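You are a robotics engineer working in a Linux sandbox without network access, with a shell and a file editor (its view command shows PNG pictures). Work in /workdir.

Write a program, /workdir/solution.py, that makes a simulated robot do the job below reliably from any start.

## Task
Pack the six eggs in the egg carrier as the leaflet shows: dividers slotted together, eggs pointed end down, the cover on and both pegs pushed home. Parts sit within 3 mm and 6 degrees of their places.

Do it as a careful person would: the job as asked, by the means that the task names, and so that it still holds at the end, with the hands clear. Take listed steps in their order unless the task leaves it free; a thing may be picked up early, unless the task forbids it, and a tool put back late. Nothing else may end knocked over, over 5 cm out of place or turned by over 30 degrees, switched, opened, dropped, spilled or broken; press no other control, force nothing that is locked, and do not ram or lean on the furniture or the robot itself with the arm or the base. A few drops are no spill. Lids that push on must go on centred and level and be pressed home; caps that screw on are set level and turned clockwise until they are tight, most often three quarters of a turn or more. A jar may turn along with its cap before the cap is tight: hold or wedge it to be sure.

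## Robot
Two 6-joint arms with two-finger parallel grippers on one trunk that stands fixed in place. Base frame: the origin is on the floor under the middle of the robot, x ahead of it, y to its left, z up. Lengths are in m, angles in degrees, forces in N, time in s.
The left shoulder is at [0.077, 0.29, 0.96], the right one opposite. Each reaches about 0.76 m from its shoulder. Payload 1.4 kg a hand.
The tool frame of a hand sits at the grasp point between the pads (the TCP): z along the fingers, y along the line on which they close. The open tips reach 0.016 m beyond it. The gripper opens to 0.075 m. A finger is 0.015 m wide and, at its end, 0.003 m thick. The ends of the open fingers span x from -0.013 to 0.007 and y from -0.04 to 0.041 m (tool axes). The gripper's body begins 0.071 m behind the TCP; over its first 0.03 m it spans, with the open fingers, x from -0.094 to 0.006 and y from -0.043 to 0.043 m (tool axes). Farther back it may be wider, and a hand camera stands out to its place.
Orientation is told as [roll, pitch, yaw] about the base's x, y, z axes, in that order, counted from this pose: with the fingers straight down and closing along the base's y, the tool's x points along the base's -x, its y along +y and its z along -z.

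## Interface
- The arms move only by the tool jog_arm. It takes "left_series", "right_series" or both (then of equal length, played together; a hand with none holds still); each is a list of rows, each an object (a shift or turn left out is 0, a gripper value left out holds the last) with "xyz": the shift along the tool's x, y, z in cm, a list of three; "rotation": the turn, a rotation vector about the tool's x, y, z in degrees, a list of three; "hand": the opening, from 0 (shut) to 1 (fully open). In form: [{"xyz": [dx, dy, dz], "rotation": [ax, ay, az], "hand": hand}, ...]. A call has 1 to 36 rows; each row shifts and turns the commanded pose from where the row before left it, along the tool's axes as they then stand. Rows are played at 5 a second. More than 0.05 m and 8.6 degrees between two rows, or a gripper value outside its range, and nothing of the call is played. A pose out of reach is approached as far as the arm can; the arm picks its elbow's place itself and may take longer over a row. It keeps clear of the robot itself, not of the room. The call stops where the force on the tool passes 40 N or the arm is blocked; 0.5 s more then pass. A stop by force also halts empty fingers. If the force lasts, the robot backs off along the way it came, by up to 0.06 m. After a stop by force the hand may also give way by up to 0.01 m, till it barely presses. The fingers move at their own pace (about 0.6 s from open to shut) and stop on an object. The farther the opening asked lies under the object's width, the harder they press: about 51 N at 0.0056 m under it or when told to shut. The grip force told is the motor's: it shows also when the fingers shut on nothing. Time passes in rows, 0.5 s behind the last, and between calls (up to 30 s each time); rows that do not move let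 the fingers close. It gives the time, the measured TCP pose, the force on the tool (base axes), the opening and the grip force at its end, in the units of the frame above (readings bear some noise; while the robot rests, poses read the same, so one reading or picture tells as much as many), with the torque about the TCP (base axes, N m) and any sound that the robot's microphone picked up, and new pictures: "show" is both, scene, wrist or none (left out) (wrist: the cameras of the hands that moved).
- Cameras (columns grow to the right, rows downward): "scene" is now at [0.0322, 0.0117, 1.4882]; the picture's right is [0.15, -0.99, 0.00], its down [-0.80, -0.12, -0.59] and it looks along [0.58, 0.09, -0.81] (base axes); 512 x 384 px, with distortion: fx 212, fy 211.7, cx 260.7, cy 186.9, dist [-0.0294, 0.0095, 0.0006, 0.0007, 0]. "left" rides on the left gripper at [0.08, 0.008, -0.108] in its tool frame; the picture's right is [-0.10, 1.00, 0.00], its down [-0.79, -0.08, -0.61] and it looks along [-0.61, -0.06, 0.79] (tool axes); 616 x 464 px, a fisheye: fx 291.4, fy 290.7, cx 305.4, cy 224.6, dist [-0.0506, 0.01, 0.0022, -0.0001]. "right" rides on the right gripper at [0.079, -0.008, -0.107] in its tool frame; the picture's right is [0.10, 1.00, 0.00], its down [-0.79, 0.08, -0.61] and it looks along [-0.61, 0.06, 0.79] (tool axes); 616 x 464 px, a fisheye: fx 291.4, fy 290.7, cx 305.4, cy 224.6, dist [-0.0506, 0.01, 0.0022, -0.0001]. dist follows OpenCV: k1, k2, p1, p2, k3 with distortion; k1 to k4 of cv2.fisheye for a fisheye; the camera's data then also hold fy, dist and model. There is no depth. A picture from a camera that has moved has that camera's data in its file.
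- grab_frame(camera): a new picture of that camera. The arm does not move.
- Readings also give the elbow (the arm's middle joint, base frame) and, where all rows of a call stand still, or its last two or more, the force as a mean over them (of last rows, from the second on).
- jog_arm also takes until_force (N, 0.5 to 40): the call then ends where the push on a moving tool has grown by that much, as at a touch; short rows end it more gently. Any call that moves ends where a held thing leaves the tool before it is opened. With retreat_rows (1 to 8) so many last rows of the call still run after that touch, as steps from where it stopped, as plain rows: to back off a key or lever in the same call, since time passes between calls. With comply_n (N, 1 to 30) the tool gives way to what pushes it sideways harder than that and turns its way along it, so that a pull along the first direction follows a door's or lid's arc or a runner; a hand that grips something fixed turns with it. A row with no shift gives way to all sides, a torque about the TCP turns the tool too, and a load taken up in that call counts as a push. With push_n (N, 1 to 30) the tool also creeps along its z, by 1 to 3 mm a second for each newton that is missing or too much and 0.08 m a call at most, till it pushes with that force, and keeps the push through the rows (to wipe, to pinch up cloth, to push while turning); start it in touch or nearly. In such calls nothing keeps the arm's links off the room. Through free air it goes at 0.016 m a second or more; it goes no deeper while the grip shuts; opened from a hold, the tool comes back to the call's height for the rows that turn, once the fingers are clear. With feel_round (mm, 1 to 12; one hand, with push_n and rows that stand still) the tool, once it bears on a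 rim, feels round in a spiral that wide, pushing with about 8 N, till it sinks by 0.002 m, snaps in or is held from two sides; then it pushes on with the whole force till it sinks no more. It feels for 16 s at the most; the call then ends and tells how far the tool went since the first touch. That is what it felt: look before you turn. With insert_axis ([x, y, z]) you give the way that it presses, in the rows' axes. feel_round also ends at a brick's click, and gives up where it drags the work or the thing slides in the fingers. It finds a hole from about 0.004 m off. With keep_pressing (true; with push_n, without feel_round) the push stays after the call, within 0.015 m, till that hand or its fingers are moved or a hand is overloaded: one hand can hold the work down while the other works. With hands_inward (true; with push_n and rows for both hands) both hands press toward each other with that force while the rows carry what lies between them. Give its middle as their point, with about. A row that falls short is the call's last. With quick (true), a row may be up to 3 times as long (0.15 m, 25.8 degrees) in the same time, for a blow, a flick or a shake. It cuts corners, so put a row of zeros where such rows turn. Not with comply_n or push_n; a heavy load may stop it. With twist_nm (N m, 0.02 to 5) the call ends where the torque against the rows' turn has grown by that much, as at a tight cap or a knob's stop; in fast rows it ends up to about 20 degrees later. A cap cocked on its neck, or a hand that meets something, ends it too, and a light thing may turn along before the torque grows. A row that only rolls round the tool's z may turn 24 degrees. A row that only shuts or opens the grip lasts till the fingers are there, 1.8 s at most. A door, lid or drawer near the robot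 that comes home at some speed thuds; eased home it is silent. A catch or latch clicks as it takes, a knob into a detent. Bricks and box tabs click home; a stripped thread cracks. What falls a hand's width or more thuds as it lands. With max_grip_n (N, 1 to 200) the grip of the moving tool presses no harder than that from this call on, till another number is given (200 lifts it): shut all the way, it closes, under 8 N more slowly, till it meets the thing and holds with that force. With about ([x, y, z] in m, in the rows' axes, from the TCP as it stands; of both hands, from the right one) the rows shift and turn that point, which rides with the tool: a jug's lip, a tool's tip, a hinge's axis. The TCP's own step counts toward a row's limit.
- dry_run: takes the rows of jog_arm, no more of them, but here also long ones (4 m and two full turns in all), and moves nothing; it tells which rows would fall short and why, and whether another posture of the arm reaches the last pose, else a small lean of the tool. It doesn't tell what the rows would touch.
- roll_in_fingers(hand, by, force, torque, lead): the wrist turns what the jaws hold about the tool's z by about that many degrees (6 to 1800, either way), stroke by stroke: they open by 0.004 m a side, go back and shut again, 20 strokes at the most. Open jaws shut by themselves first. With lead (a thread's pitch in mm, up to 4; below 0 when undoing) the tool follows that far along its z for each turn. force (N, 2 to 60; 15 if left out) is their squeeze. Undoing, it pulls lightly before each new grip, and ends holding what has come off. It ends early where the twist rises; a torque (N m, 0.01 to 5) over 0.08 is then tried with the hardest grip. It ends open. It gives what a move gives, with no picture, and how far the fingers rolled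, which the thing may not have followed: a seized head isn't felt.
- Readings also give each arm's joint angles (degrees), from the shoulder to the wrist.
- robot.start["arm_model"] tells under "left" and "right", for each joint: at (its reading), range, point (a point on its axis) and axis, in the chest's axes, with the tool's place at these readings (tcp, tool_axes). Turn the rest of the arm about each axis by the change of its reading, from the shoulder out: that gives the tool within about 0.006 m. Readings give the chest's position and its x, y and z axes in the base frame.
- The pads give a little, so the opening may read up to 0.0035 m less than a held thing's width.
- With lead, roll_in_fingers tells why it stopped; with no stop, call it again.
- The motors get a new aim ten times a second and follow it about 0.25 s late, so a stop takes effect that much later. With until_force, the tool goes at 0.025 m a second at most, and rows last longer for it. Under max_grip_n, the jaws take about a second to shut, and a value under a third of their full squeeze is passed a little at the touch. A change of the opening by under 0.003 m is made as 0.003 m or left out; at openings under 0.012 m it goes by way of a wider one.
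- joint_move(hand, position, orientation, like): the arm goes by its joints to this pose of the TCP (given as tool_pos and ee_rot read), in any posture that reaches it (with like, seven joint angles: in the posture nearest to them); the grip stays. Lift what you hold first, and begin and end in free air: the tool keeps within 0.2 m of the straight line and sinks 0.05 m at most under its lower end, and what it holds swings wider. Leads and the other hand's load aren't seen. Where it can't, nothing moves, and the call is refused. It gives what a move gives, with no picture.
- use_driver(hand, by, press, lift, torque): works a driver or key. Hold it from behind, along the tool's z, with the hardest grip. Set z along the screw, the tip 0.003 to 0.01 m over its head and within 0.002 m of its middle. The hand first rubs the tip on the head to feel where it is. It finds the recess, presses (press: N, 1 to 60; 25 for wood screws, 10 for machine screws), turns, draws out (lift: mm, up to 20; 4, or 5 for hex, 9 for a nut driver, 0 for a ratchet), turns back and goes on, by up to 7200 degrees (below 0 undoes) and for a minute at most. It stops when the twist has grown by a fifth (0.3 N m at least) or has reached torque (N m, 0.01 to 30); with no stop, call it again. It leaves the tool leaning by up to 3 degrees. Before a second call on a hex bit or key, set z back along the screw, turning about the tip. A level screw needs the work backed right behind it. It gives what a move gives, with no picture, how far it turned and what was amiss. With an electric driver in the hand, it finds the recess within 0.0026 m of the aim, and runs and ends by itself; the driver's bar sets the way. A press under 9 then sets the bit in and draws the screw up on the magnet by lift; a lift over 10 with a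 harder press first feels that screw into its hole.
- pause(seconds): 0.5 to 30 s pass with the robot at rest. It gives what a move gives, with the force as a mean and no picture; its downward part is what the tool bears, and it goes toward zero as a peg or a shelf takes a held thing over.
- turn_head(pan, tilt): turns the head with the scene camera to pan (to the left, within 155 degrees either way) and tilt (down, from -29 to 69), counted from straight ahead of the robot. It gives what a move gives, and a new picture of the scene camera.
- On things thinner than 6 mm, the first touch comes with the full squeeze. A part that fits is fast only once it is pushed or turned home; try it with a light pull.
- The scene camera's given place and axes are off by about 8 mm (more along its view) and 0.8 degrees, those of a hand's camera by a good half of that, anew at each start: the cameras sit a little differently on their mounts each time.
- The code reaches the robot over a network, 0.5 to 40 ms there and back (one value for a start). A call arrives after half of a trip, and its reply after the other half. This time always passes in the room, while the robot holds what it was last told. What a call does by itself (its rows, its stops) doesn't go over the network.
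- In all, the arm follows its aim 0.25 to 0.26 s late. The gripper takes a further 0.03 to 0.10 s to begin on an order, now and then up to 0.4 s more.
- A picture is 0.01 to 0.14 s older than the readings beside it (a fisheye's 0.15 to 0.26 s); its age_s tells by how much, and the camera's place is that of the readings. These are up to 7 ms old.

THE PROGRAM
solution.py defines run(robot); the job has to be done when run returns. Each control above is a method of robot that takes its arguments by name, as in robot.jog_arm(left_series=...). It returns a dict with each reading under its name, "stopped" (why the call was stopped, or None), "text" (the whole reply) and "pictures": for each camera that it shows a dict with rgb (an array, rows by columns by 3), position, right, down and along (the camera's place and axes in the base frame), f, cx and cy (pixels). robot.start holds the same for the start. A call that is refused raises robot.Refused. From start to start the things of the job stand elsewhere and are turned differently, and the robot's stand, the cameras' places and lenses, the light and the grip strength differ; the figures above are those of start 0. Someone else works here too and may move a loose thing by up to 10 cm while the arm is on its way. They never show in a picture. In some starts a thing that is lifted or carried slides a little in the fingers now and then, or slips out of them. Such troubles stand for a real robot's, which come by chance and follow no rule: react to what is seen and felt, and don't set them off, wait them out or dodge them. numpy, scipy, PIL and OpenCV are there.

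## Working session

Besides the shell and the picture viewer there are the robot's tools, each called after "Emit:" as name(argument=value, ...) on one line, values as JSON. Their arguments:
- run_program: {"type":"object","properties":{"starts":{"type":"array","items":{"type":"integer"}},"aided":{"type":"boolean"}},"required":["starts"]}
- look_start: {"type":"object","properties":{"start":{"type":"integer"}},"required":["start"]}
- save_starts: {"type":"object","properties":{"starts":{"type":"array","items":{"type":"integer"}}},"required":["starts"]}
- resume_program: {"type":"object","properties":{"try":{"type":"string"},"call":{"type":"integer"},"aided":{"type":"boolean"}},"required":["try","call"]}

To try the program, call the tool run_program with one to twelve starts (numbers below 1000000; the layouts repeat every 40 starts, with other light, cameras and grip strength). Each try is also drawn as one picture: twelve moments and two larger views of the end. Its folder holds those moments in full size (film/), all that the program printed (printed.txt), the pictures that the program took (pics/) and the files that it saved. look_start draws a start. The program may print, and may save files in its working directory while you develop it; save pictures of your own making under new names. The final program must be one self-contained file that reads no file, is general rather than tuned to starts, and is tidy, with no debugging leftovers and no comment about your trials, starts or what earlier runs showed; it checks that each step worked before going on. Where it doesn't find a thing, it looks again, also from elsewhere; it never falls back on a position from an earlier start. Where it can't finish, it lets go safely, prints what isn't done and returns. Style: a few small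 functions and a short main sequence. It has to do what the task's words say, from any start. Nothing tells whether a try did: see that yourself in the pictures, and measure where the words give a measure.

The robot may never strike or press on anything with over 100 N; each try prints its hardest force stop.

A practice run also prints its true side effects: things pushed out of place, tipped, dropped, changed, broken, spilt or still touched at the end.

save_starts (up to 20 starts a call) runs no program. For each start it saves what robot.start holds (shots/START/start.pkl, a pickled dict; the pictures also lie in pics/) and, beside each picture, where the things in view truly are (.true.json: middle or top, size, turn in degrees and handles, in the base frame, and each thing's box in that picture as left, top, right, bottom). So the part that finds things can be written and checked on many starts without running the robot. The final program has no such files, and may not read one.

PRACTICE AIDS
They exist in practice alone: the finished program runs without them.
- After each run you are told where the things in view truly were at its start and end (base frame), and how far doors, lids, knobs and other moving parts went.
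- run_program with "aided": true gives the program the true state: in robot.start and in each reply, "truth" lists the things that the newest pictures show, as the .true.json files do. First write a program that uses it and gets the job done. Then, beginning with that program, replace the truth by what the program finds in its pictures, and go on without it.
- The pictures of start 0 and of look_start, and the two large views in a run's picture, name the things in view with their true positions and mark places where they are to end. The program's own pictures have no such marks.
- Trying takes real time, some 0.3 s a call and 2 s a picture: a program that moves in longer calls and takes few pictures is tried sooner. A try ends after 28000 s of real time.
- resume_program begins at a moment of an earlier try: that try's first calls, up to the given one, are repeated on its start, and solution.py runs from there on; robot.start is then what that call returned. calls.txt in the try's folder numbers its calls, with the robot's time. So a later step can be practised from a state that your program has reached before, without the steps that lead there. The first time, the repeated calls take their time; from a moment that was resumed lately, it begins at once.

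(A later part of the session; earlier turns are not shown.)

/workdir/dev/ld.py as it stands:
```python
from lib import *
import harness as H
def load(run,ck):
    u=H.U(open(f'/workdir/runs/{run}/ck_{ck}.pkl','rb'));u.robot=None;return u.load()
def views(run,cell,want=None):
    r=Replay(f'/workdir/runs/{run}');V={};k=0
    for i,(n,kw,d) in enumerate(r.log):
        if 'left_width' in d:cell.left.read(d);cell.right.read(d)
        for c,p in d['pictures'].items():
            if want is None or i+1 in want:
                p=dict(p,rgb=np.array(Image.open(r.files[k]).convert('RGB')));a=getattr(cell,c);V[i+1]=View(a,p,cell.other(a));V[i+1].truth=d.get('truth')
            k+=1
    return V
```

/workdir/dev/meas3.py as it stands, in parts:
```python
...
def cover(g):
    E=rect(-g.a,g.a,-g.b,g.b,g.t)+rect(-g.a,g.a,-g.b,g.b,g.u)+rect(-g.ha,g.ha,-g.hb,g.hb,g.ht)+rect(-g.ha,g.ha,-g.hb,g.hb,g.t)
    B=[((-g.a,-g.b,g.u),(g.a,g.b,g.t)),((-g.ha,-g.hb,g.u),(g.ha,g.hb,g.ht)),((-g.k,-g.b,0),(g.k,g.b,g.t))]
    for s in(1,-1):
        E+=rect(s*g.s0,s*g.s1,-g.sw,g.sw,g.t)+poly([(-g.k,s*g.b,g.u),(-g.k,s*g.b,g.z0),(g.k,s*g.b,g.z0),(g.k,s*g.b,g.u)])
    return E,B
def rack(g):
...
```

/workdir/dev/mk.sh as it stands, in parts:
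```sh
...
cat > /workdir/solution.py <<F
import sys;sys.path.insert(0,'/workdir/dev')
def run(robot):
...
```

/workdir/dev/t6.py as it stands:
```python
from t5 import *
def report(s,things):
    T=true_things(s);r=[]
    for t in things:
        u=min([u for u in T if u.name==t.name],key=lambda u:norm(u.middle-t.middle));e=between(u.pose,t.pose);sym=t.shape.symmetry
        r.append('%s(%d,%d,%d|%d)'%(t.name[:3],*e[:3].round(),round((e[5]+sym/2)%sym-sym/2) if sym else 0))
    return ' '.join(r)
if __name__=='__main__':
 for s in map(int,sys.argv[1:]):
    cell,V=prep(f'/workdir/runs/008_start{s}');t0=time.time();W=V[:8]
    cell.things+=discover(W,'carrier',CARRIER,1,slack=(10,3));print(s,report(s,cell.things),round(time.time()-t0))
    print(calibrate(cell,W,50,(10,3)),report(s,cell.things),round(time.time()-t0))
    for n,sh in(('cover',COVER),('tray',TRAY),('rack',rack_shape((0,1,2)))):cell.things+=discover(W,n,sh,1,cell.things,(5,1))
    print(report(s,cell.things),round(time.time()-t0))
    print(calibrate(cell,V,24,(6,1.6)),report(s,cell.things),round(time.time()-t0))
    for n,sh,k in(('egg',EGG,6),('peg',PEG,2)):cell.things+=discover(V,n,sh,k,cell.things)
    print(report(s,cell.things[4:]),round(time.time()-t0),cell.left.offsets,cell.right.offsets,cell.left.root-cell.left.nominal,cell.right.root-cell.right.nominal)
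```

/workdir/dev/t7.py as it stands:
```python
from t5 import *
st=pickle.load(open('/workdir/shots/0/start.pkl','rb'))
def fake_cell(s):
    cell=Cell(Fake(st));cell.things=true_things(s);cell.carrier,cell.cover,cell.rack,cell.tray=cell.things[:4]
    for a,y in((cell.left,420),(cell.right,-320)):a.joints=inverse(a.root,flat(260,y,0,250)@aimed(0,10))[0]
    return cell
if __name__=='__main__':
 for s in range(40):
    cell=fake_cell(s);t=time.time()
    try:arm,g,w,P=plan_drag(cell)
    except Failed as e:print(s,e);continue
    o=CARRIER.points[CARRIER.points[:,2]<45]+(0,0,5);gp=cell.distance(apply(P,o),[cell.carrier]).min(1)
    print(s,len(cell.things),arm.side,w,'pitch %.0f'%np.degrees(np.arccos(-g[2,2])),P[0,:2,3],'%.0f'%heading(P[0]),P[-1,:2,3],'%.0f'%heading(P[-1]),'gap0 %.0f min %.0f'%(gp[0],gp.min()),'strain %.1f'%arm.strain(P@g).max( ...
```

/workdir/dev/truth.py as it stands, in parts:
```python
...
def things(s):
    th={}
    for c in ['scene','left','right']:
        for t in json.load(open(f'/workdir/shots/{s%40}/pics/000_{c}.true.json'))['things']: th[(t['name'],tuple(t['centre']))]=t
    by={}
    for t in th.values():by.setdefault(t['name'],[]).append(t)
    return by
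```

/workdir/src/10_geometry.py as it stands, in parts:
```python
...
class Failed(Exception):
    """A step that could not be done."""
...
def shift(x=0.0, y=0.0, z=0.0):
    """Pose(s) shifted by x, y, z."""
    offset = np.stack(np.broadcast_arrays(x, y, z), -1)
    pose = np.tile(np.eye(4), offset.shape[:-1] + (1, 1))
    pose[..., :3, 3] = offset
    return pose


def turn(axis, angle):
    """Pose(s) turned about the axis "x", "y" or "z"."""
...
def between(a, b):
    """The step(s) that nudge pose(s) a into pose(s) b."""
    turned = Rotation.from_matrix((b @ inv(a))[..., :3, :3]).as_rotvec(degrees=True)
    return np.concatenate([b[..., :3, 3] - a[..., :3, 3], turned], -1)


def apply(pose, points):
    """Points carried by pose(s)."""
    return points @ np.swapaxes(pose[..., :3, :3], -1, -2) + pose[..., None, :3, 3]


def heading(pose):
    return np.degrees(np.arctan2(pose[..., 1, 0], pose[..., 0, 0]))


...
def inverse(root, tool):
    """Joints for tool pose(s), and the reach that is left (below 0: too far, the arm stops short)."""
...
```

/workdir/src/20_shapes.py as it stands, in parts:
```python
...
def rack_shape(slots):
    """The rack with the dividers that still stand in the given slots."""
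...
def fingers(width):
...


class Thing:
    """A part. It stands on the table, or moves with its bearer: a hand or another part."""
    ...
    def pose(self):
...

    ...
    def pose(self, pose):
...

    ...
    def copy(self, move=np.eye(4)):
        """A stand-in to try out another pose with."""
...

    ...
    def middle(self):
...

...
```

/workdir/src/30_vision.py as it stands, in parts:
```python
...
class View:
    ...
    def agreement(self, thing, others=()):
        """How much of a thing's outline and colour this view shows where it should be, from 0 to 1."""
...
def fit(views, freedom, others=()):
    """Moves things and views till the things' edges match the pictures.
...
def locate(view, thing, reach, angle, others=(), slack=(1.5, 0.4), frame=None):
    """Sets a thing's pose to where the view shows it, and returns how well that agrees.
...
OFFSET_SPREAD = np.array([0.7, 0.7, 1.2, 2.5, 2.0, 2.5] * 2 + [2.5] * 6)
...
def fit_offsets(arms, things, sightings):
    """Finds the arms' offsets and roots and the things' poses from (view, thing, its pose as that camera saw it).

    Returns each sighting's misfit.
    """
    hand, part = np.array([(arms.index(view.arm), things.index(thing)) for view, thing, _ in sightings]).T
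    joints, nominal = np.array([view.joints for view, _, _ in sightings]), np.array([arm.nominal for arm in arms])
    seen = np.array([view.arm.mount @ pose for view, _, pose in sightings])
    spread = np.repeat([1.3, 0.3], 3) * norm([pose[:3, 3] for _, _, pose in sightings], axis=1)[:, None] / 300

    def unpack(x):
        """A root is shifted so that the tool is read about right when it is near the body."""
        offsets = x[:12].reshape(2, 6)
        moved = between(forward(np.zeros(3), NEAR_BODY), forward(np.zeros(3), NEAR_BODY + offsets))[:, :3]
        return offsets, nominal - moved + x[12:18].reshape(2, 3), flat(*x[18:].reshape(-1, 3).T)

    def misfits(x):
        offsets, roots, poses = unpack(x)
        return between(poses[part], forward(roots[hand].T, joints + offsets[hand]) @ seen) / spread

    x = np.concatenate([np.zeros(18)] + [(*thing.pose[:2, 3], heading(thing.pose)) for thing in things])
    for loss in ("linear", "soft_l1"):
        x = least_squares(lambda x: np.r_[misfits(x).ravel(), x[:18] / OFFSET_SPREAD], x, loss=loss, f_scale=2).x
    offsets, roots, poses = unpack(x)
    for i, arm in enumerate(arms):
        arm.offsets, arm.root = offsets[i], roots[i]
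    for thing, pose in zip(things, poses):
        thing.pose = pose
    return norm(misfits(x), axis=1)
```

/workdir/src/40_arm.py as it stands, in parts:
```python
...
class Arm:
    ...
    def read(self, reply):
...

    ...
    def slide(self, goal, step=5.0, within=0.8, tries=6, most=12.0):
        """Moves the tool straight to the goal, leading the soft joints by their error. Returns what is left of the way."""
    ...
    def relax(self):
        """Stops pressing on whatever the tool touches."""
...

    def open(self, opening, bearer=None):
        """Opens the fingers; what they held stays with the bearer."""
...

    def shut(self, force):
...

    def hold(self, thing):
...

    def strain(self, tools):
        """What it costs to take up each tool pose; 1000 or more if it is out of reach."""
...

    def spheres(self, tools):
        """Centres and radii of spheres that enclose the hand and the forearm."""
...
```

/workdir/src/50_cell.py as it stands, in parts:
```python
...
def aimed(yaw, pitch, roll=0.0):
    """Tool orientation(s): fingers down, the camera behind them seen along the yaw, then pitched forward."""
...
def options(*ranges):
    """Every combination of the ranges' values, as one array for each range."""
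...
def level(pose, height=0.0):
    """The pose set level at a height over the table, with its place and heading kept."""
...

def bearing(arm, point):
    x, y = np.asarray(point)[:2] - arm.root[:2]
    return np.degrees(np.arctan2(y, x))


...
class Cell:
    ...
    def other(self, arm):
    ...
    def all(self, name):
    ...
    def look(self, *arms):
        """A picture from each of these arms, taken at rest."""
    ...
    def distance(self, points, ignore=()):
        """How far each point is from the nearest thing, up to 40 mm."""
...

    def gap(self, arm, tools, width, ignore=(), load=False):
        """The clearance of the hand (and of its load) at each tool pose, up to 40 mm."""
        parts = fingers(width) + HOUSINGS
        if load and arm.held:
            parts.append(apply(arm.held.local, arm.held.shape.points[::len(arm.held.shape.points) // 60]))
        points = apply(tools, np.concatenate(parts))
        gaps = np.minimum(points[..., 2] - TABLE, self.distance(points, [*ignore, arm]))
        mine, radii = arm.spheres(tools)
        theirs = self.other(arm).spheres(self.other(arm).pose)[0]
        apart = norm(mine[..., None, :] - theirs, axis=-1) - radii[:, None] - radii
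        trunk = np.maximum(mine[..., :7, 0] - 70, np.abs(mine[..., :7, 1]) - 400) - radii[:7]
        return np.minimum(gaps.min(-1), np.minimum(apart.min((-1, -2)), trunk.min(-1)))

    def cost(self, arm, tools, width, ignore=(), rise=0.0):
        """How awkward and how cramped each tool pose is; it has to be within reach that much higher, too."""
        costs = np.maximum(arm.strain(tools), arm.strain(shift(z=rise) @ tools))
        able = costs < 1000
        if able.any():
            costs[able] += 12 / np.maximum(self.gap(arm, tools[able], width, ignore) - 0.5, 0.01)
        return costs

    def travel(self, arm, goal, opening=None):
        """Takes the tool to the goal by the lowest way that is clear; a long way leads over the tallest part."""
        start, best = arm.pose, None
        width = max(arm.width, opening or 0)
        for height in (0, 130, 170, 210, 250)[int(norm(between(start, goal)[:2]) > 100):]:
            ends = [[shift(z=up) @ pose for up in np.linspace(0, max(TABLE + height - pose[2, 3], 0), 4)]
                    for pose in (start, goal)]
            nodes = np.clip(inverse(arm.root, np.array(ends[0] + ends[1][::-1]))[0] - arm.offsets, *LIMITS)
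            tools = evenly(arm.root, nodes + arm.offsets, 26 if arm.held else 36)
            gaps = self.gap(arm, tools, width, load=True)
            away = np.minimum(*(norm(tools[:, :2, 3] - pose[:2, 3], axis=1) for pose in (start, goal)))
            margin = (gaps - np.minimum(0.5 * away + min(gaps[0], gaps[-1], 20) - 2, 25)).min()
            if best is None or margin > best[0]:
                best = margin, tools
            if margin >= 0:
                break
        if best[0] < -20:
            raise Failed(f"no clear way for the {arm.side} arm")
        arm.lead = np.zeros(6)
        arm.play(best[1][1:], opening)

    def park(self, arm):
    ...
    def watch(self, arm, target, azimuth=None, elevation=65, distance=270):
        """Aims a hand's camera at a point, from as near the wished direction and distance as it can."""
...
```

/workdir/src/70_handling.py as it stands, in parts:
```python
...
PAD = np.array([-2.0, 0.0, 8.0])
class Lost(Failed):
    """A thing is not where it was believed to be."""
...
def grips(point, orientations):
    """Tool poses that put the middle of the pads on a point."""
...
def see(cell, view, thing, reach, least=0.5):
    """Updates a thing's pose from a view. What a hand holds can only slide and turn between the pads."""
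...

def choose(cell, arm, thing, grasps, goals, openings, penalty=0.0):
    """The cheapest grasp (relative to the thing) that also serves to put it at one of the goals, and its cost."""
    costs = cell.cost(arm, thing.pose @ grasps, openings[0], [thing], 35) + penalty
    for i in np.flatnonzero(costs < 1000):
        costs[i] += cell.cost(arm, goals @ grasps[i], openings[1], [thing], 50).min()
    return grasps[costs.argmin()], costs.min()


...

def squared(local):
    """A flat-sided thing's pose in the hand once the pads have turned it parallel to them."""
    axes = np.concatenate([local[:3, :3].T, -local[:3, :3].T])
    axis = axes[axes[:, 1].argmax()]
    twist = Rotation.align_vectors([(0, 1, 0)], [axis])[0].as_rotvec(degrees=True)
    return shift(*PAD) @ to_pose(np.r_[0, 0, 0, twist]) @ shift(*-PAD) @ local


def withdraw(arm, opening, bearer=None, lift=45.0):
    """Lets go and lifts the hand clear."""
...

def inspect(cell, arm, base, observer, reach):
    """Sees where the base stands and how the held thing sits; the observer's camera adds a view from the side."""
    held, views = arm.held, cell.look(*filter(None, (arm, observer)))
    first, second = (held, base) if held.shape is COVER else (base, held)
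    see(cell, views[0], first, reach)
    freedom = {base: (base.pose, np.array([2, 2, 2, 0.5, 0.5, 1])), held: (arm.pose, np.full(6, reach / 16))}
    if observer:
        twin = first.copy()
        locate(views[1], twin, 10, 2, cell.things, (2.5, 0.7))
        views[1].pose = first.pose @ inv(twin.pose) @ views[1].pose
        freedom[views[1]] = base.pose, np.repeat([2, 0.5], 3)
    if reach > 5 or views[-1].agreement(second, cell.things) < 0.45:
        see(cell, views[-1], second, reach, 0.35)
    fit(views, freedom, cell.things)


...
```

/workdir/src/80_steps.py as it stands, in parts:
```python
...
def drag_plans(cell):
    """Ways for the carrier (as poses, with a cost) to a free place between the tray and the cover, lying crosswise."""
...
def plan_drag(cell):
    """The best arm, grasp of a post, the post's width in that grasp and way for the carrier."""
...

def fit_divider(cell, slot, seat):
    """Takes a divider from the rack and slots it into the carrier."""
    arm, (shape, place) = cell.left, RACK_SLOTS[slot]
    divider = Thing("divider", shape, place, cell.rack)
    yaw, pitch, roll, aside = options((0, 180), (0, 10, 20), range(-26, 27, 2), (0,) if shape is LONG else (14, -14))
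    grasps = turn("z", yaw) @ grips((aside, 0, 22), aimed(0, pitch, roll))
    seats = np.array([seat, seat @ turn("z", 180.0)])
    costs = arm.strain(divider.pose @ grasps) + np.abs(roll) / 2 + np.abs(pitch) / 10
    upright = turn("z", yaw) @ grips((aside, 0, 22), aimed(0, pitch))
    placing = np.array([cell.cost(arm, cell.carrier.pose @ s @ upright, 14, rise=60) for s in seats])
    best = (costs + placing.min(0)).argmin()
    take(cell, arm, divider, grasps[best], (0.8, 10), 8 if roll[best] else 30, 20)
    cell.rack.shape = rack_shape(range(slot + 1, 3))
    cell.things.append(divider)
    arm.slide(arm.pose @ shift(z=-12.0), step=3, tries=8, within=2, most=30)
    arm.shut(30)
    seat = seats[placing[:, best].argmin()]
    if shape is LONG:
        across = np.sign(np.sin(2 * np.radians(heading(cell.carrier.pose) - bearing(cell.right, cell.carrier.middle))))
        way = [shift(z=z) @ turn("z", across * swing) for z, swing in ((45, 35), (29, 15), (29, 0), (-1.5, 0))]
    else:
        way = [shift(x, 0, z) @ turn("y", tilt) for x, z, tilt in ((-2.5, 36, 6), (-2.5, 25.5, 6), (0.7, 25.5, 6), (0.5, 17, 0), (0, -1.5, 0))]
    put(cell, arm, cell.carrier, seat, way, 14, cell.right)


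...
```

View /workdir/pics/m.png

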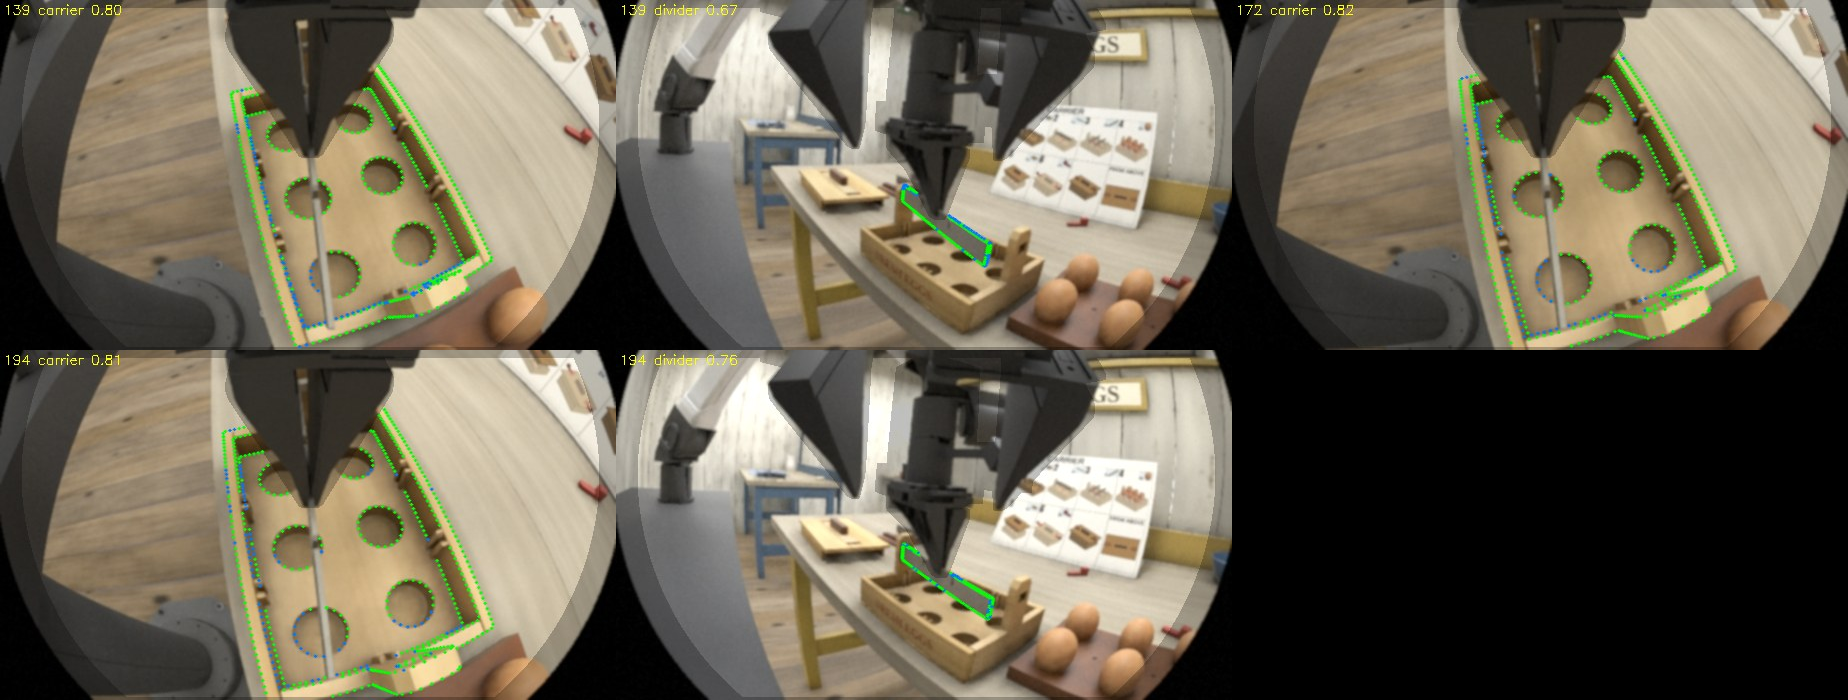

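```bash
cd /workdir; cat > /tmp/a.py <<'E'
import sys;sys.path.insert(0,'/workdir/dev')
from ld import *
from t6 import report
cell=load('012_start0','near')
for y in (0,180):
    T=cell.carrier.pose@shift(z=20.)@turn('z',float(y))@grips((0,0,22),aimed(0,np.array([0,10,20.])))
    print(y,cell.left.strain(T),cell.gap(cell.left,T,14))
cell=load('012_start37','survey');print(report(37,cell.things))
for c,P in drag_plans(cell)[:4]:print(round(c),P[0,:2,3],heading(P[0]),P[-1,:2,3],heading(P[-1]))
print(cell.left.offsets,cell.right.offsets)
E
python3 /tmp/a.py; cat runs/012_start37/log.txt | tail -22
```

```text
0 [1200.25 1200.31 1200.44] [-37.72 -62.29 -47.81]
180 [0.78 0.58 0.46] [-59.01 -31.66 -10.27]
car(1,2,0|0) cov(0,4,0|0) tra(-9328,10888,0|-59) rac(3,3,0|0) egg(4,-2,-3|0) egg(5,1,-4|0) egg(2,0,-4|0) egg(4,-1,-5|0) egg(5,-1,-4|0) egg(3,0,-5|0) peg(4,1,-1|0) peg(1,-4,-1|1)
3 [543.18 170.68] 6.9029115753565495 [  330.   10978.43] 90.00000000000001
3 [543.18 170.68] 6.9029115753565495 [  330.   10978.43] 90.00000000000001
3 [543.18 170.68] 6.9029115753565495 [  330.   10978.43] 90.00000000000001
3 [543.18 170.68] 6.9029115753565495 [  330.   10978.43] -90.0
[ 0.09  0.13 -0.12  0.4  -0.25  1.3 ] [-0.15  0.39 -0.2   3.37  0.06  1.31]
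  21    travel r [400.0 -310.0 990.0] q [ -2.  -6. 111.  41.   1.   2.]
  24    travel r [290.0 -320.0 1000.0] q [ -5. -10. 108.  70.   1.   4.]
  27    travel r [441.4 110.4 939.9] q [ 48.  46.  52.  48.  -8. -12.]
  30    travel r [484.7 43.0 959.5] q [36. 47. 46. 58. 18. 29.]
  33    travel r [260.0 -320.0 990.0] q [ -5. -15. 114.  71.   1.   5.]
  34    travel l [505.7 139.6 935.4] q [ -30.   41.   62.   74.   13. -101.]
  38    travel l [540.1 214.6 905.4] q [ -1.  46.  60.  71. -13. 100.]
  40  carrier [543.2 170.7 740.0] 7
  40  cover [426.3 486.5 740.0] 80
  40  tray [-8893.7 10738.4 740.0] -149
  40  rack [612.6 443.1 740.0] -90
  40  egg [476.0 -76.8 743.1] -0
  40  egg [477.1 -149.1 742.0] 0
  40  egg [399.2 -225.4 741.7] -0
  40  egg [400.7 -151.1 740.6] 0
  40  egg [476.6 -226.0 742.2] -0
  40  egg [399.9 -74.5 741.0] -0
  40  peg [655.3 28.1 738.9] 101
  40  peg [623.2 -172.7 739.3] 146
  40  CHECKPOINT survey
  40  BRING_CARRIER
  40  FAILED in bring_carrier : the carrier cannot be brought within reach
```

```bash
cd /workdir; cat > dev/sub.py <<'E'
def sub(f,a,b):
    f='/workdir/'+f;s=open(f).read();assert s.count(a)==1,(f,a,s.count(a));open(f,'w').write(s.replace(a,b))
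def cut(f,a,b,new):
    f='/workdir/'+f;s=open(f).read();i=s.index(a);j=s.index(b,i+1) if b else len(s);open(f,'w').write(s[:i]+new+s[j:])
E
PYTHONPATH=dev python3 - <<'E'
from sub import *
sub('src/30_vision.py','''    x = np.concatenate([np.zeros(18)] + [(*thing.pose[:2, 3], heading(thing.pose)) for thing in things])
    for loss in ("linear", "soft_l1"):
        x = least_squares(lambda x: np.r_[misfits(x).ravel(), x[:18] / OFFSET_SPREAD], x, loss=loss, f_scale=2).x
''','''    x = guess = np.concatenate([np.zeros(18)] + [(*thing.pose[:2, 3], heading(thing.pose)) for thing in things])
    doubt = np.r_[OFFSET_SPREAD, np.full(3 * len(things), 100)]
    for loss in ("linear", "soft_l1"):
        x = least_squares(lambda x: np.r_[misfits(x).ravel(), (x - guess) / doubt], x, loss=loss, f_scale=2).x
''')
cut('src/50_cell.py','    def gap(','    def travel(','''    def gap(self, arm, tools, width, ignore=(), load=False):
        """The clearance of the hand (and of its load) at each tool pose, up to 40 mm."""
        parts = fingers(width) + HOUSINGS
        if load and arm.held:
            parts.append(apply(arm.held.local, arm.held.shape.points[::len(arm.held.shape.points) // 60]))
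        points = apply(tools, np.concatenate(parts))
        gaps = np.minimum(points[..., 2] - TABLE, self.distance(points, [*ignore, arm])).min(-1)
        mine, radii = arm.spheres(tools)
        trunk = np.maximum(mine[..., :7, 0] - 70, np.abs(mine[..., :7, 1]) - 400) - radii[:7]
        if self.other(arm) not in ignore:
            theirs = self.other(arm).spheres(self.other(arm).pose)[0]
            gaps = np.minimum(gaps, (norm(mine[..., None, :] - theirs, axis=-1) - radii[:, None] - radii).min((-1, -2)))
        return np.minimum(gaps, trunk.min(-1))

    def cost(self, arm, tools, width, ignore=(), rise=0.0):
        """How awkward and how cramped each tool pose is; it has to be within reach that much higher, too."""
        costs = np.maximum(arm.strain(tools), arm.strain(raised(tools, rise)))
        able = costs < 1000
        if able.any():
            gaps = self.gap(arm, tools[able], width, [*ignore, self.other(arm)])
            costs[able] += 12 / np.maximum(gaps - 0.5, 0.01)
        return costs

''')
sub('src/50_cell.py','''def bearing(''','''def raised(tools, lift):
    """Tool poses drawn back, half upward and half along the fingers."""
    return shift(z=lift / 2) @ tools @ shift(z=-lift / 2)


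def bearing(''')
cut('src/70_handling.py','def choose(','def squared(','''def picking_cost(cell, arm, thing, grasps, opening):
    """What each grasp costs. The hand should not reach far past the thing, where the leaflet leans."""
    tools = thing.pose @ grasps
    x, _, z = np.moveaxis(apply(tools, np.concatenate(fingers(opening) + HOUSINGS)[::3]), -1, 0)
    beyond = (x - 0.45 * (z - TABLE)).max(-1) - max(thing.middle[0] + 30, cell.tray.middle[0] + 150)
    return cell.cost(arm, tools, opening, [thing], 40) + np.maximum(beyond, 0) / 3


def choose(cell, arm, thing, grasps, seats, openings, penalty=0.0):
    """The cheapest grasp and seat in the carrier for a thing, after their cost. Both are relative poses.

    The penalty may depend on the seat (rows) and the grasp (columns).
    """
    if arm.held:
        grasps, costs = inv(thing.local)[None], np.zeros((len(seats), 1))
    else:
        costs = np.zeros((len(seats), 1)) + picking_cost(cell, arm, thing, grasps, openings[0]) + penalty
    able = costs < costs.min() + 25
    tools = cell.carrier.pose @ seats[:, None] @ grasps
    costs[able] += cell.cost(arm, tools[able], openings[1], [thing], 50)
    seat, grasp = np.unravel_index(np.where(able, costs, np.inf).argmin(), costs.shape)
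    return costs[seat, grasp], arm, grasps[grasp], seats[seat]


def cheapest(plans, thing):
    cost, *plan = min(plans, key=lambda plan: plan[0])
    if cost >= 1000:
        raise Failed(f"the {thing.name} or its place is out of reach")
    return plan


def take(cell, arm, thing, grasp, widths, force, opening):
    """Closes the fingers on a thing, guided by the hand's camera; they have to end up between the two widths apart."""
    landmark = cell.rack if thing.bearer is cell.rack else thing
    cell.park(cell.other(arm))
    cell.travel(arm, raised(thing.pose @ grasp, 50.0), opening)
    see(cell, *cell.look(arm), landmark, 22)
    for lift in (22.0, 0.0, 0.0, 0.0):
        arm.slide(raised(thing.pose @ grasp, lift), within=0.6 + lift / 20)
        see(cell, *cell.look(arm), landmark, 6, 0.35)
        if norm((inv(thing.pose @ grasp) @ arm.pose)[:3, 3] * (0.5, 1, 0.5)) < 0.9:
            break
    arm.shut(force)
    if not widths[0] < arm.width < widths[1]:
        withdraw(arm, opening)
        raise Lost(thing)
    arm.hold(thing)
    thing.local = shift(y=-apply(thing.local @ grasp, PAD[None])[0, 1]) @ thing.local
    thing.local = squared(thing.local) if thing.shape is not EGG else thing.local


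''')
cut('src/70_handling.py','def inspect(',None,'''def inspect(cell, arm, thing, observer, reach):
    """Sees where the carrier stands and how a thing sits; the observer's camera adds a view from the side."""
    carrier, views = cell.carrier, cell.look(*filter(None, (arm, observer)))
    first, second = (thing, carrier) if thing.shape is COVER else (carrier, thing)
    see(cell, views[0], first, reach)
    freedom = {carrier: (carrier.pose, np.array([2, 2, 2, 0.5, 0.5, 1])), thing: (thing.pose, np.full(6, reach / 16))}
    if observer:
        twin = first.copy()
        locate(views[1], twin, 10, 2, cell.things, (2.5, 0.7))
        views[1].pose = first.pose @ inv(twin.pose) @ views[1].pose
        freedom[views[1]] = carrier.pose, np.repeat([2, 0.5], 3)
    if reach > 5 or views[-1].agreement(second, cell.things) < 0.45:
        see(cell, views[-1], second, reach, 0.35)
    fit(views, freedom, cell.things)


def put(cell, arm, seat, way, opening, observer=None):
    """Seats the held thing. The seat is relative to the carrier, and the way to it is a list of offsets from the seat."""
    thing = arm.held

    def tool_for(offset):
        return cell.carrier.pose @ seat @ offset @ inv(thing.local)

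    cell.park(cell.other(arm))
    cell.travel(arm, shift(z=15.0) @ tool_for(way[0]))
    if observer:
        cell.watch(observer, thing.middle - (0, 0, 30), None, 35, 250)
    for _ in range(4):
        inspect(cell, arm, thing, observer, 16)
        for done, offset in enumerate(way):
            arm.slide(tool_for(offset), step=4, within=0.6, most=8)
            inspect(cell, arm, thing, observer, 5)
            error = between(arm.pose, tool_for(offset))
            if max(norm(error[:3]), norm(error[3:])) > 4:
                break
        else:
            withdraw(arm, opening, cell.carrier)
            return inspect(cell, arm, thing, observer, 8)
        arm.relax()
        for offset in way[:max(done, 1)][::-1]:
            arm.slide(tool_for(offset), tries=0)
    raise Failed(f"the {thing.name} does not go into its place")
''')
cut('src/80_steps.py','def fit_divider(',None,'''def either_way(seat):
    return seat @ turn("z", np.array([0.0, 180.0]))


def plan_divider(cell, divider, seat):
    """Far dividers are taken with the hand rolled; they stand parallel to the pads once they are out of the rack."""
    arm, asides = cell.left, (0,) if divider.shape is LONG else (14, -14)
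    yaw, pitch, roll, aside = options((0, 180), (0, 10, 20), range(-26, 27, 2), asides)
    grasps, upright = (turn("z", yaw) @ grips((aside, 0, 22), aimed(0, pitch, r)) for r in (roll, 0))
    costs = arm.strain(divider.pose @ grasps) + arm.strain(raised(divider.pose @ grasps, 30.0))
    costs = costs + np.abs(roll) + pitch / 10 + [
        cell.cost(arm, cell.carrier.pose @ flip @ upright, 14, [divider], 60) for flip in either_way(seat)]
    flip, best = np.unravel_index(costs.argmin(), costs.shape)
    return cheapest([(costs.min(), arm, grasps[best], either_way(seat)[flip])], divider)


def fit_divider(cell, slot, seat):
    """Takes a divider from the rack and slots it into the carrier."""
    divider = Thing("divider", *RACK_SLOTS[slot], cell.rack)
    arm, grasp, seat = plan_divider(cell, divider, seat)
    take(cell, arm, divider, grasp, (0.8, 10), 8 if abs(grasp[1, 2]) > 0.05 else 30, 20)
    cell.rack.shape = rack_shape(range(slot + 1, 3))
    cell.things.append(divider)
    arm.slide(raised(arm.pose, 14.0), step=3, tries=8, within=2, most=30)
    arm.shut(30)
    if divider.shape is LONG:
        across = np.sign(np.sin(2 * np.radians(heading(cell.carrier.pose) - bearing(cell.right, cell.carrier.middle))))
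        way = [shift(z=z) @ turn("z", across * swing) for z, swing in ((45, 35), (29, 15), (29, 0), (-1.5, 0))]
    else:
        way = [shift(x, 0, z) @ turn("y", tilt)
               for x, z, tilt in ((-2.5, 36, 6), (-2.5, 25.5, 6), (0.7, 25.5, 6), (0.5, 17, 0), (0, -1.5, 0))]
    put(cell, arm, seat, way, 14, cell.right)


def plan_egg(cell, arm, egg, cup):
    egg.pose = level(egg.pose, egg.pose[2, 3] - TABLE)
    plans, seats = [], shift(*cup, EGG_SEAT) @ turn("z", np.arange(0, 360, 15.0))
    for pitch in (0, 12, 22, 30, 37, 43):
        grasps = grips((0, 0, 31), aimed(bearing(arm, egg.middle) - heading(egg.pose) + np.arange(-90, 91, 15), pitch))
        costs = picking_cost(cell, arm, egg, grasps, 60)
        plans.append(choose(cell, arm, egg, grasps[[costs.argmin()]], seats, (60, 50), pitch / 15))
    return min(plans, key=lambda plan: plan[0])


def pack_egg(cell, cup):
    """Stands an egg in a cup as it stood before, pointed end down."""
    loose = [egg for egg in cell.all("egg") if egg.bearer is not cell.carrier]
    nearest = {arm: min(loose, key=lambda egg: norm(egg.middle - arm.root) + norm(egg.middle - cell.carrier.middle))
               for arm in cell.arms}
    arm, grasp, seat = cheapest([plan_egg(cell, arm, nearest[arm], cup) for arm in cell.arms], loose[0])
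    take(cell, arm, nearest[arm], grasp, (38, 46), 12, 60)
    arm.slide(shift(z=20.0) @ arm.pose, step=7, tries=0)
    put(cell, arm, seat, shift(z=np.array([42, 8, -0.5])), 50)


def plan_cover(cell):
    yaw, pitch = options((0, 180), (0, 10, 20, -10))
    grasps, seats = grips((0, 0, 46), aimed(yaw, pitch)), either_way(shift(z=44.0))
    return cheapest([choose(cell, cell.left, cell.cover, grasps, seats, (40, 35), np.abs(pitch) / 10)], cell.cover)


def fit_cover(cell):
    """Lowers the cover over the posts."""
    arm, grasp, seat = plan_cover(cell)
    take(cell, arm, cell.cover, grasp, (12, 18), 45, 40)
    arm.slide(shift(z=25.0) @ arm.pose, tries=0)
    put(cell, arm, seat, shift(z=np.array([66, 40, 33, 22, -1.0])), 35, cell.right)
''')
E
cat > dev/t8.py <<'E'
from t7 import *
def desc(arm,T):
    q,sp=inverse(arm.root,T);return '%s t%d s%d r%d'%(arm.side[0],np.degrees(np.arccos(min(1,-T[2,2]))),q[5],sp)
def plan_all(s,show='dec'):
    cell=fake_cell(s);C=cell.carrier;C.pose=plan_drag(cell)[3][-1];r=['%d (%d,%d,%d)'%(s,*C.pose[:2,3],heading(C.pose))]
    for slot,seat in enumerate((shift(z=20.),shift(31,0,20)@turn('z',90.),shift(-31,0,20)@turn('z',90.))):
        d=Thing('divider',*RACK_SLOTS[slot],cell.rack);arm,g,seat=plan_divider(cell,d,seat)
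        if 'd' in show:r.append(desc(arm,d.pose@g)+' roll%d'%np.degrees(np.arcsin(g[1,2])))
        cell.rack.shape=rack_shape(range(slot+1,3));cell.things.append(Thing('divider',d.shape,seat,C))
    for cup in sorted(CUPS,key=lambda c:-norm(apply(C.pose,np.array([(*c,0.)]))[0]-cell.right.root)):
        loose=[e for e in cell.all('egg') if e.bearer is None]
        near={a:min(loose,key=lambda e:norm(e.middle-a.root)+norm(e.middle-C.middle)) for a in cell.arms}
        c,arm,g,seat=min([plan_egg(cell,a,near[a],cup) for a in cell.arms],key=lambda p:p[0]);e=near[arm]
        if 'e' in show:r.append('%s%d c%d g%.0f'%(arm.side[0],np.degrees(np.arccos(min(1,-g[2,2]))),c,cell.gap(arm,C.pose@seat@g,50,[e])))
        e.bearer,e.local=C,seat
    arm,g,seat=plan_cover(cell)
    if 'c' in show:r.append(desc(arm,cell.cover.pose@g)+' > '+desc(arm,C.pose@seat@g))
    cell.cover.bearer,cell.cover.local=C,seat
    return cell,r
if __name__=='__main__':
  for s in range(40):
    try:print(' | '.join(plan_all(s,sys.argv[1])[1]))
    except Failed as e:print(s,e)
E
time python3 dev/t8.py e
```

```text
0 (399,40,90) | r0 c1203 g-3 | r21 c33 g1 | r0 c1202 g-1 | r21 c39 g1 | r21 c69 g1 | r21 c26 g1
1 (349,140,-90) | l0 c1201 g-5 | r21 c58 g1 | r0 c1203 g-1 | r21 c33 g1 | l21 c141 g1 | r0 c1201 g-1
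2 (330,90,-90) | l21 c30 g1 | l21 c18 g1 | r0 c1201 g-4 | r21 c27 g1 | r21 c38 g1 | r21 c15 g1
3 (330,0,-90) | r21 c28 g1 | r21 c19 g1 | r0 c1201 g-5 | r21 c17 g1 | r21 c28 g1 | r21 c16 g1
4 (399,90,-90) | l11 c1203 g-0 | l21 c22 g1 | r0 c1202 g-1 | r21 c34 g1 | r21 c68 g1 | r21 c49 g1
5 (399,0,-90) | r21 c105 g1 | r0 c1201 g-1 | r21 c18 g1 | r0 c1201 g-1 | r21 c27 g1 | r21 c21 g1
6 (399,40,-90) | r0 c1203 g-3 | r21 c33 g1 | r0 c1202 g-1 | r21 c39 g1 | r21 c69 g1 | r21 c26 g1
7 (349,40,90) | l21 c33 g1 | l21 c21 g1 | r0 c1201 g-2 | r0 c1201 g-1 | r21 c33 g1 | r0 c1202 g-1
8 (330,40,-90) | l21 c19 g1 | r0 c1201 g-1 | r21 c708 g1 | r0 c1201 g-1 | r21 c21 g1 | r21 c46 g1
9 (349,0,90) | l21 c18 g1 | r0 c1201 g-1 | r0 c1201 g-2 | r21 c62 g1 | r0 c1201 g-1 | r21 c32 g1
10 (349,0,90) | l21 c18 g1 | r0 c1201 g-1 | r0 c1201 g-2 | r21 c62 g1 | r0 c1201 g-1 | r21 c32 g1
11 (399,90,90) | l11 c1203 g-0 | r0 c1203 g-1 | r0 c1202 g-4 | r21 c64 g1 | r21 c49 g1 | r21 c54 g1
12 (349,90,-90) | l0 c1202 g-3 | l21 c17 g1 | l21 c29 g1 | r0 c1201 g-1 | r21 c23 g1 | r21 c24 g1
13 (399,90,90) | l11 c1203 g-0 | l21 c22 g1 | r0 c1202 g-1 | r21 c34 g1 | r21 c68 g1 | r21 c49 g1
14 (330,90,-90) | l0 c1201 g-1 | l21 c60 g1 | r0 c1201 g-2 | r0 c1201 g-2 | l21 c47 g1 | r21 c16 g1
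15 (330,0,-90) | r21 c28 g1 | r21 c19 g1 | r0 c1201 g-5 | r21 c17 g1 | r21 c58 g1 | r21 c16 g1
16 (330,140,90) | l0 c1201 g-3 | l21 c17 g1 | r21 c82 g1 | r0 c1201 g-2 | r21 c21 g1 | l21 c27 g1
17 (330,0,-90) | r21 c28 g1 | r21 c19 g1 | r0 c1201 g-5 | r21 c17 g1 | r21 c28 g1 | r21 c16 g1
18 (330,115,90) | l21 c29 g1 | r21 c32 g1 | l21 c60 g1 | r21 c27 g1 | r21 c40 g1 | r21 c15 g1
19 (330,140,90) | l0 c1201 g-5 | r21 c40 g1 | l0 c1201 g-1 | l21 c24 g1 | r21 c30 g1 | l21 c17 g1
20 (399,0,90) | r21 c105 g1 | r0 c1201 g-1 | r21 c18 g1 | r21 c37 g1 | r0 c1201 g-0 | r21 c26 g1
21 (399,0,-90) | r21 c105 g1 | r0 c1201 g-1 | r0 c1201 g-1 | r21 c26 g1 | r0 c1201 g-1 | r37 c1204 g-2
22 (330,90,-90) | l0 c1201 g-1 | l21 c16 g1 | r0 c1201 g-2 | r0 c1201 g-2 | l21 c47 g1 | r21 c16 g1
23 (349,0,90) | l21 c18 g1 | r0 c1201 g-1 | r0 c1201 g-2 | r0 c1201 g-1 | r21 c33 g1 | r21 c22 g1
24 (399,40,-90) | r0 c1203 g-3 | r21 c33 g1 | r0 c1202 g-1 | r21 c39 g1 | r21 c69 g1 | r21 c26 g1
25 (330,0,-90) | l21 c28 g1 | r21 c26 g1 | r21 c705 g1 | r21 c97 g1 | r0 c1201 g-1 | r21 c45 g1
26 (330,90,-90) | l21 c30 g1 | r21 c30 g1 | r0 c1201 g-2 | r21 c27 g1 | r21 c38 g1 | r21 c15 g1
27 (330,0,-90) | r21 c30 g1 | l21 c17 g1 | l21 c42 g1 | r21 c36 g1 | r0 c1201 g-1 | r21 c117 g1
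28 (349,0,90) | l21 c18 g1 | r0 c1201 g-1 | r0 c1201 g-2 | r0 c1201 g-1 | r21 c33 g1 | r0 c1201 g-3
29 (399,90,-90) | l11 c1203 g-0 | l21 c22 g1 | r0 c1202 g-1 | r21 c64 g1 | r21 c49 g1 | r21 c18 g1
30 (349,40,90) | l21 c33 g1 | r21 c36 g1 | r21 c36 g1 | r0 c1201 g-1 | r21 c17 g1 | r21 c1203 g-2
31 (330,115,-90) | l21 c30 g1 | l21 c18 g1 | r0 c1201 g-4 | l21 c52 g1 | r21 c17 g1 | r0 c1201 g-1
32 (330,0,-90) | r21 c30 g1 | l21 c17 g1 | l21 c42 g1 | r21 c36 g1 | r0 c1201 g-1 | r21 c117 g1
33 (330,90,-90) | l21 c29 g1 | r21 c32 g1 | r0 c1201 g-2 | l21 c55 g1 | r0 c1201 g-0 | r21 c23 g1
34 (349,0,-90) | r0 c1201 g-2 | r21 c18 g1 | r21 c25 g1 | r21 c17 g1 | r21 c45 g1 | r21 c558 g1
35 (330,40,90) | l21 c19 g1 | r0 c1201 g-1 | r21 c708 g1 | r21 c24 g1 | r21 c31 g1 | r21 c45 g1
36 (399,0,90) | r21 c105 g1 | r0 c1201 g-1 | r21 c18 g1 | r21 c37 g1 | r0 c1201 g-0 | r21 c26 g1
37 (399,90,-90) | l11 c1203 g-0 | l21 c22 g1 | r0 c1202 g-1 | r21 c34 g1 | r21 c68 g1 | r21 c49 g1
38 (330,140,-90) | l0 c1201 g-3 | l21 c16 g1 | r21 c85 g1 | r0 c1201 g-2 | r21 c20 g1 | l21 c27 g1
39 (330,90,90) | l21 c30 g1 | r21 c30 g1 | r0 c1201 g-2 | l21 c52 g1 | r21 c17 g1 | r21 c38 g1
real	0m59.133s
user	0m57.740s
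sys	0m1.463s
```

```bash
cd /workdir; PYTHONPATH=dev python3 - <<'E'
from sub import *
sub('src/80_steps.py','''    for pitch in (0, 12, 22, 30, 37, 43):
        grasps = grips((0, 0, 31), aimed(bearing(arm, egg.middle) - heading(egg.pose) + np.arange(-90, 91, 15), pitch))
        costs = picking_cost(cell, arm, egg, grasps, 60)
        plans.append(choose(cell, arm, egg, grasps[[costs.argmin()]], seats, (60, 50), pitch / 15))''',
'''    yaw = bearing(arm, egg.middle) - heading(egg.pose) + np.arange(-90, 91, 15)
    for pitch in (12, 22, 30, 37, 43):
        grasps = grips((0, 0, 31), aimed(yaw, pitch)) @ shift(-1.5, 0, -3.0)
        costs = picking_cost(cell, arm, egg, grasps, 60)
        plans.append(choose(cell, arm, egg, grasps[[costs.argmin()]], seats, (60, 45), pitch / 15))''')
sub('src/80_steps.py','np.arange(0, 360, 15.0))','np.arange(0, 360, 7.5))')
sub('src/80_steps.py','shift(z=np.array([42, 8, -0.5])), 50)','shift(z=np.array([42, 12, 0.0])), 47)')
sub('dev/t8.py','C.pose@seat@g,50','C.pose@seat@g,45')
sub('dev/t8.py',"r.append('%s%d c%d g%.0f'%(arm.side[0],np.degrees(np.arccos(min(1,-g[2,2]))),c,cell.gap(arm,C.pose@seat@g,45,[e])))","r.append('%s%d c%d g%.0f y%d'%(arm.side[0],.5+np.degrees(np.arccos(min(1,-g[2,2]))),c,cell.gap(arm,C.pose@seat@g,45,[e]),heading(seat@g)%90))")
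sub('dev/t8.py',"for s in range(40):","for s in map(int,sys.argv[2:]) if sys.argv[2:] else range(40):")
E
time python3 dev/t8.py e 0 1 3 4 5 16 19 21 30 37 38; python3 dev/t8.py dc 0 1 3 4 5 16 19 21 30 37 38
```

```text
0 (399,40,90) | l22 c8 g3 y45 | r22 c8 g3 y46 | r12 c8 g3 y45 | r22 c7 g3 y41 | r12 c8 g3 y43 | r12 c8 g3 y48
1 (349,140,-90) | l12 c7 g3 y41 | l12 c8 g3 y43 | r22 c9 g2 y43 | r22 c8 g3 y49 | r12 c8 g3 y45 | r22 c7 g3 y43
3 (330,0,-90) | r12 c8 g3 y47 | r12 c7 g3 y43 | r12 c7 g3 y45 | r12 c7 g3 y45 | r12 c7 g3 y42 | r12 c7 g3 y46
4 (399,90,-90) | l22 c8 g3 y49 | r22 c8 g3 y46 | r22 c9 g2 y43 | r22 c8 g3 y50 | r22 c7 g3 y42 | r22 c8 g3 y47
5 (399,0,-90) | r22 c9 g2 y42 | r12 c7 g3 y45 | r22 c7 g3 y46 | r12 c8 g3 y44 | r22 c8 g3 y49 | r22 c7 g3 y47
16 (330,140,90) | l12 c7 g3 y43 | l12 c7 g3 y43 | l12 c7 g3 y45 | l22 c8 g3 y45 | r22 c7 g3 y42 | r22 c7 g3 y44
19 (330,140,90) | l12 c7 g3 y44 | l22 c7 g3 y46 | l12 c7 g3 y47 | l22 c8 g3 y48 | r22 c8 g3 y41 | r22 c8 g3 y48
21 (399,0,-90) | r22 c9 g2 y42 | r12 c7 g3 y45 | r12 c8 g3 y44 | r22 c8 g3 y41 | r12 c7 g3 y45 | r30 c14 g3 y45
30 (349,40,90) | l22 c8 g3 y49 | r12 c8 g3 y41 | r12 c8 g3 y48 | r12 c7 g3 y45 | r22 c7 g3 y43 | r22 c7 g3 y45
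37 (399,90,-90) | l22 c8 g3 y49 | r22 c8 g3 y46 | r22 c9 g2 y43 | r22 c8 g3 y50 | r22 c7 g3 y42 | r22 c8 g3 y47
38 (330,140,-90) | l12 c7 g3 y43 | l22 c7 g3 y44 | l12 c7 g3 y45 | l22 c8 g3 y45 | r22 c7 g3 y42 | r22 c7 g3 y44
0 (399,40,90) | l t10 s78 r24 roll0 | l t10 s-93 r25 roll10 | l t19 s-93 r18 roll20 | l t0 s62 r138 > l t0 s-48 r65
1 (349,140,-90) | l t10 s65 r44 roll0 | l t1 s-105 r23 roll2 | l t11 s-104 r17 roll12 | l t0 s46 r124 > l t0 s-55 r162
3 (330,0,-90) | l t10 s-86 r131 roll0 | l t0 s-81 r77 roll0 | l t0 s84 r30 roll0 | l t0 s47 r224 > l t0 s-38 r83
4 (399,90,-90) | l t19 s75 r24 roll0 | l t10 s-99 r19 roll10 | l t21 s-98 r20 roll22 | l t0 s58 r133 > l t0 s-53 r96
5 (399,0,-90) | l t10 s84 r30 roll0 | l t14 s-89 r25 roll10 | l t19 s-88 r19 roll20 | l t10 s86 r144 > l t10 s-47 r67
16 (330,140,90) | l t10 s62 r89 roll0 | l t10 s64 r38 roll0 | l t1 s-105 r23 roll2 | l t0 s57 r174 > l t0 s-53 r177
19 (330,140,90) | l t10 s59 r133 roll0 | l t0 s58 r62 roll0 | l t10 s64 r38 roll0 | l t0 s47 r229 > l t0 s-53 r177
21 (399,0,-90) | l t10 s84 r30 roll0 | l t14 s-89 r25 roll10 | l t19 s-88 r19 roll20 | l t10 s-87 r137 > l t10 s-47 r67
30 (349,40,90) | l t10 s77 r73 roll0 | l t0 s-93 r31 roll0 | l t10 s-93 r25 roll10 | l t0 s73 r208 > l t0 s-43 r100
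37 (399,90,-90) | l t19 s75 r24 roll0 | l t10 s-99 r19 roll10 | l t21 s-98 r20 roll22 | l t0 s48 r94 > l t0 s-53 r96
38 (330,140,-90) | l t10 s62 r89 roll0 | l t10 s64 r38 roll0 | l t1 s-105 r23 roll2 | l t0 s54 r156 > l t0 s-53 r177
real	0m21.844s
user	0m21.328s
sys	0m0.486s
```

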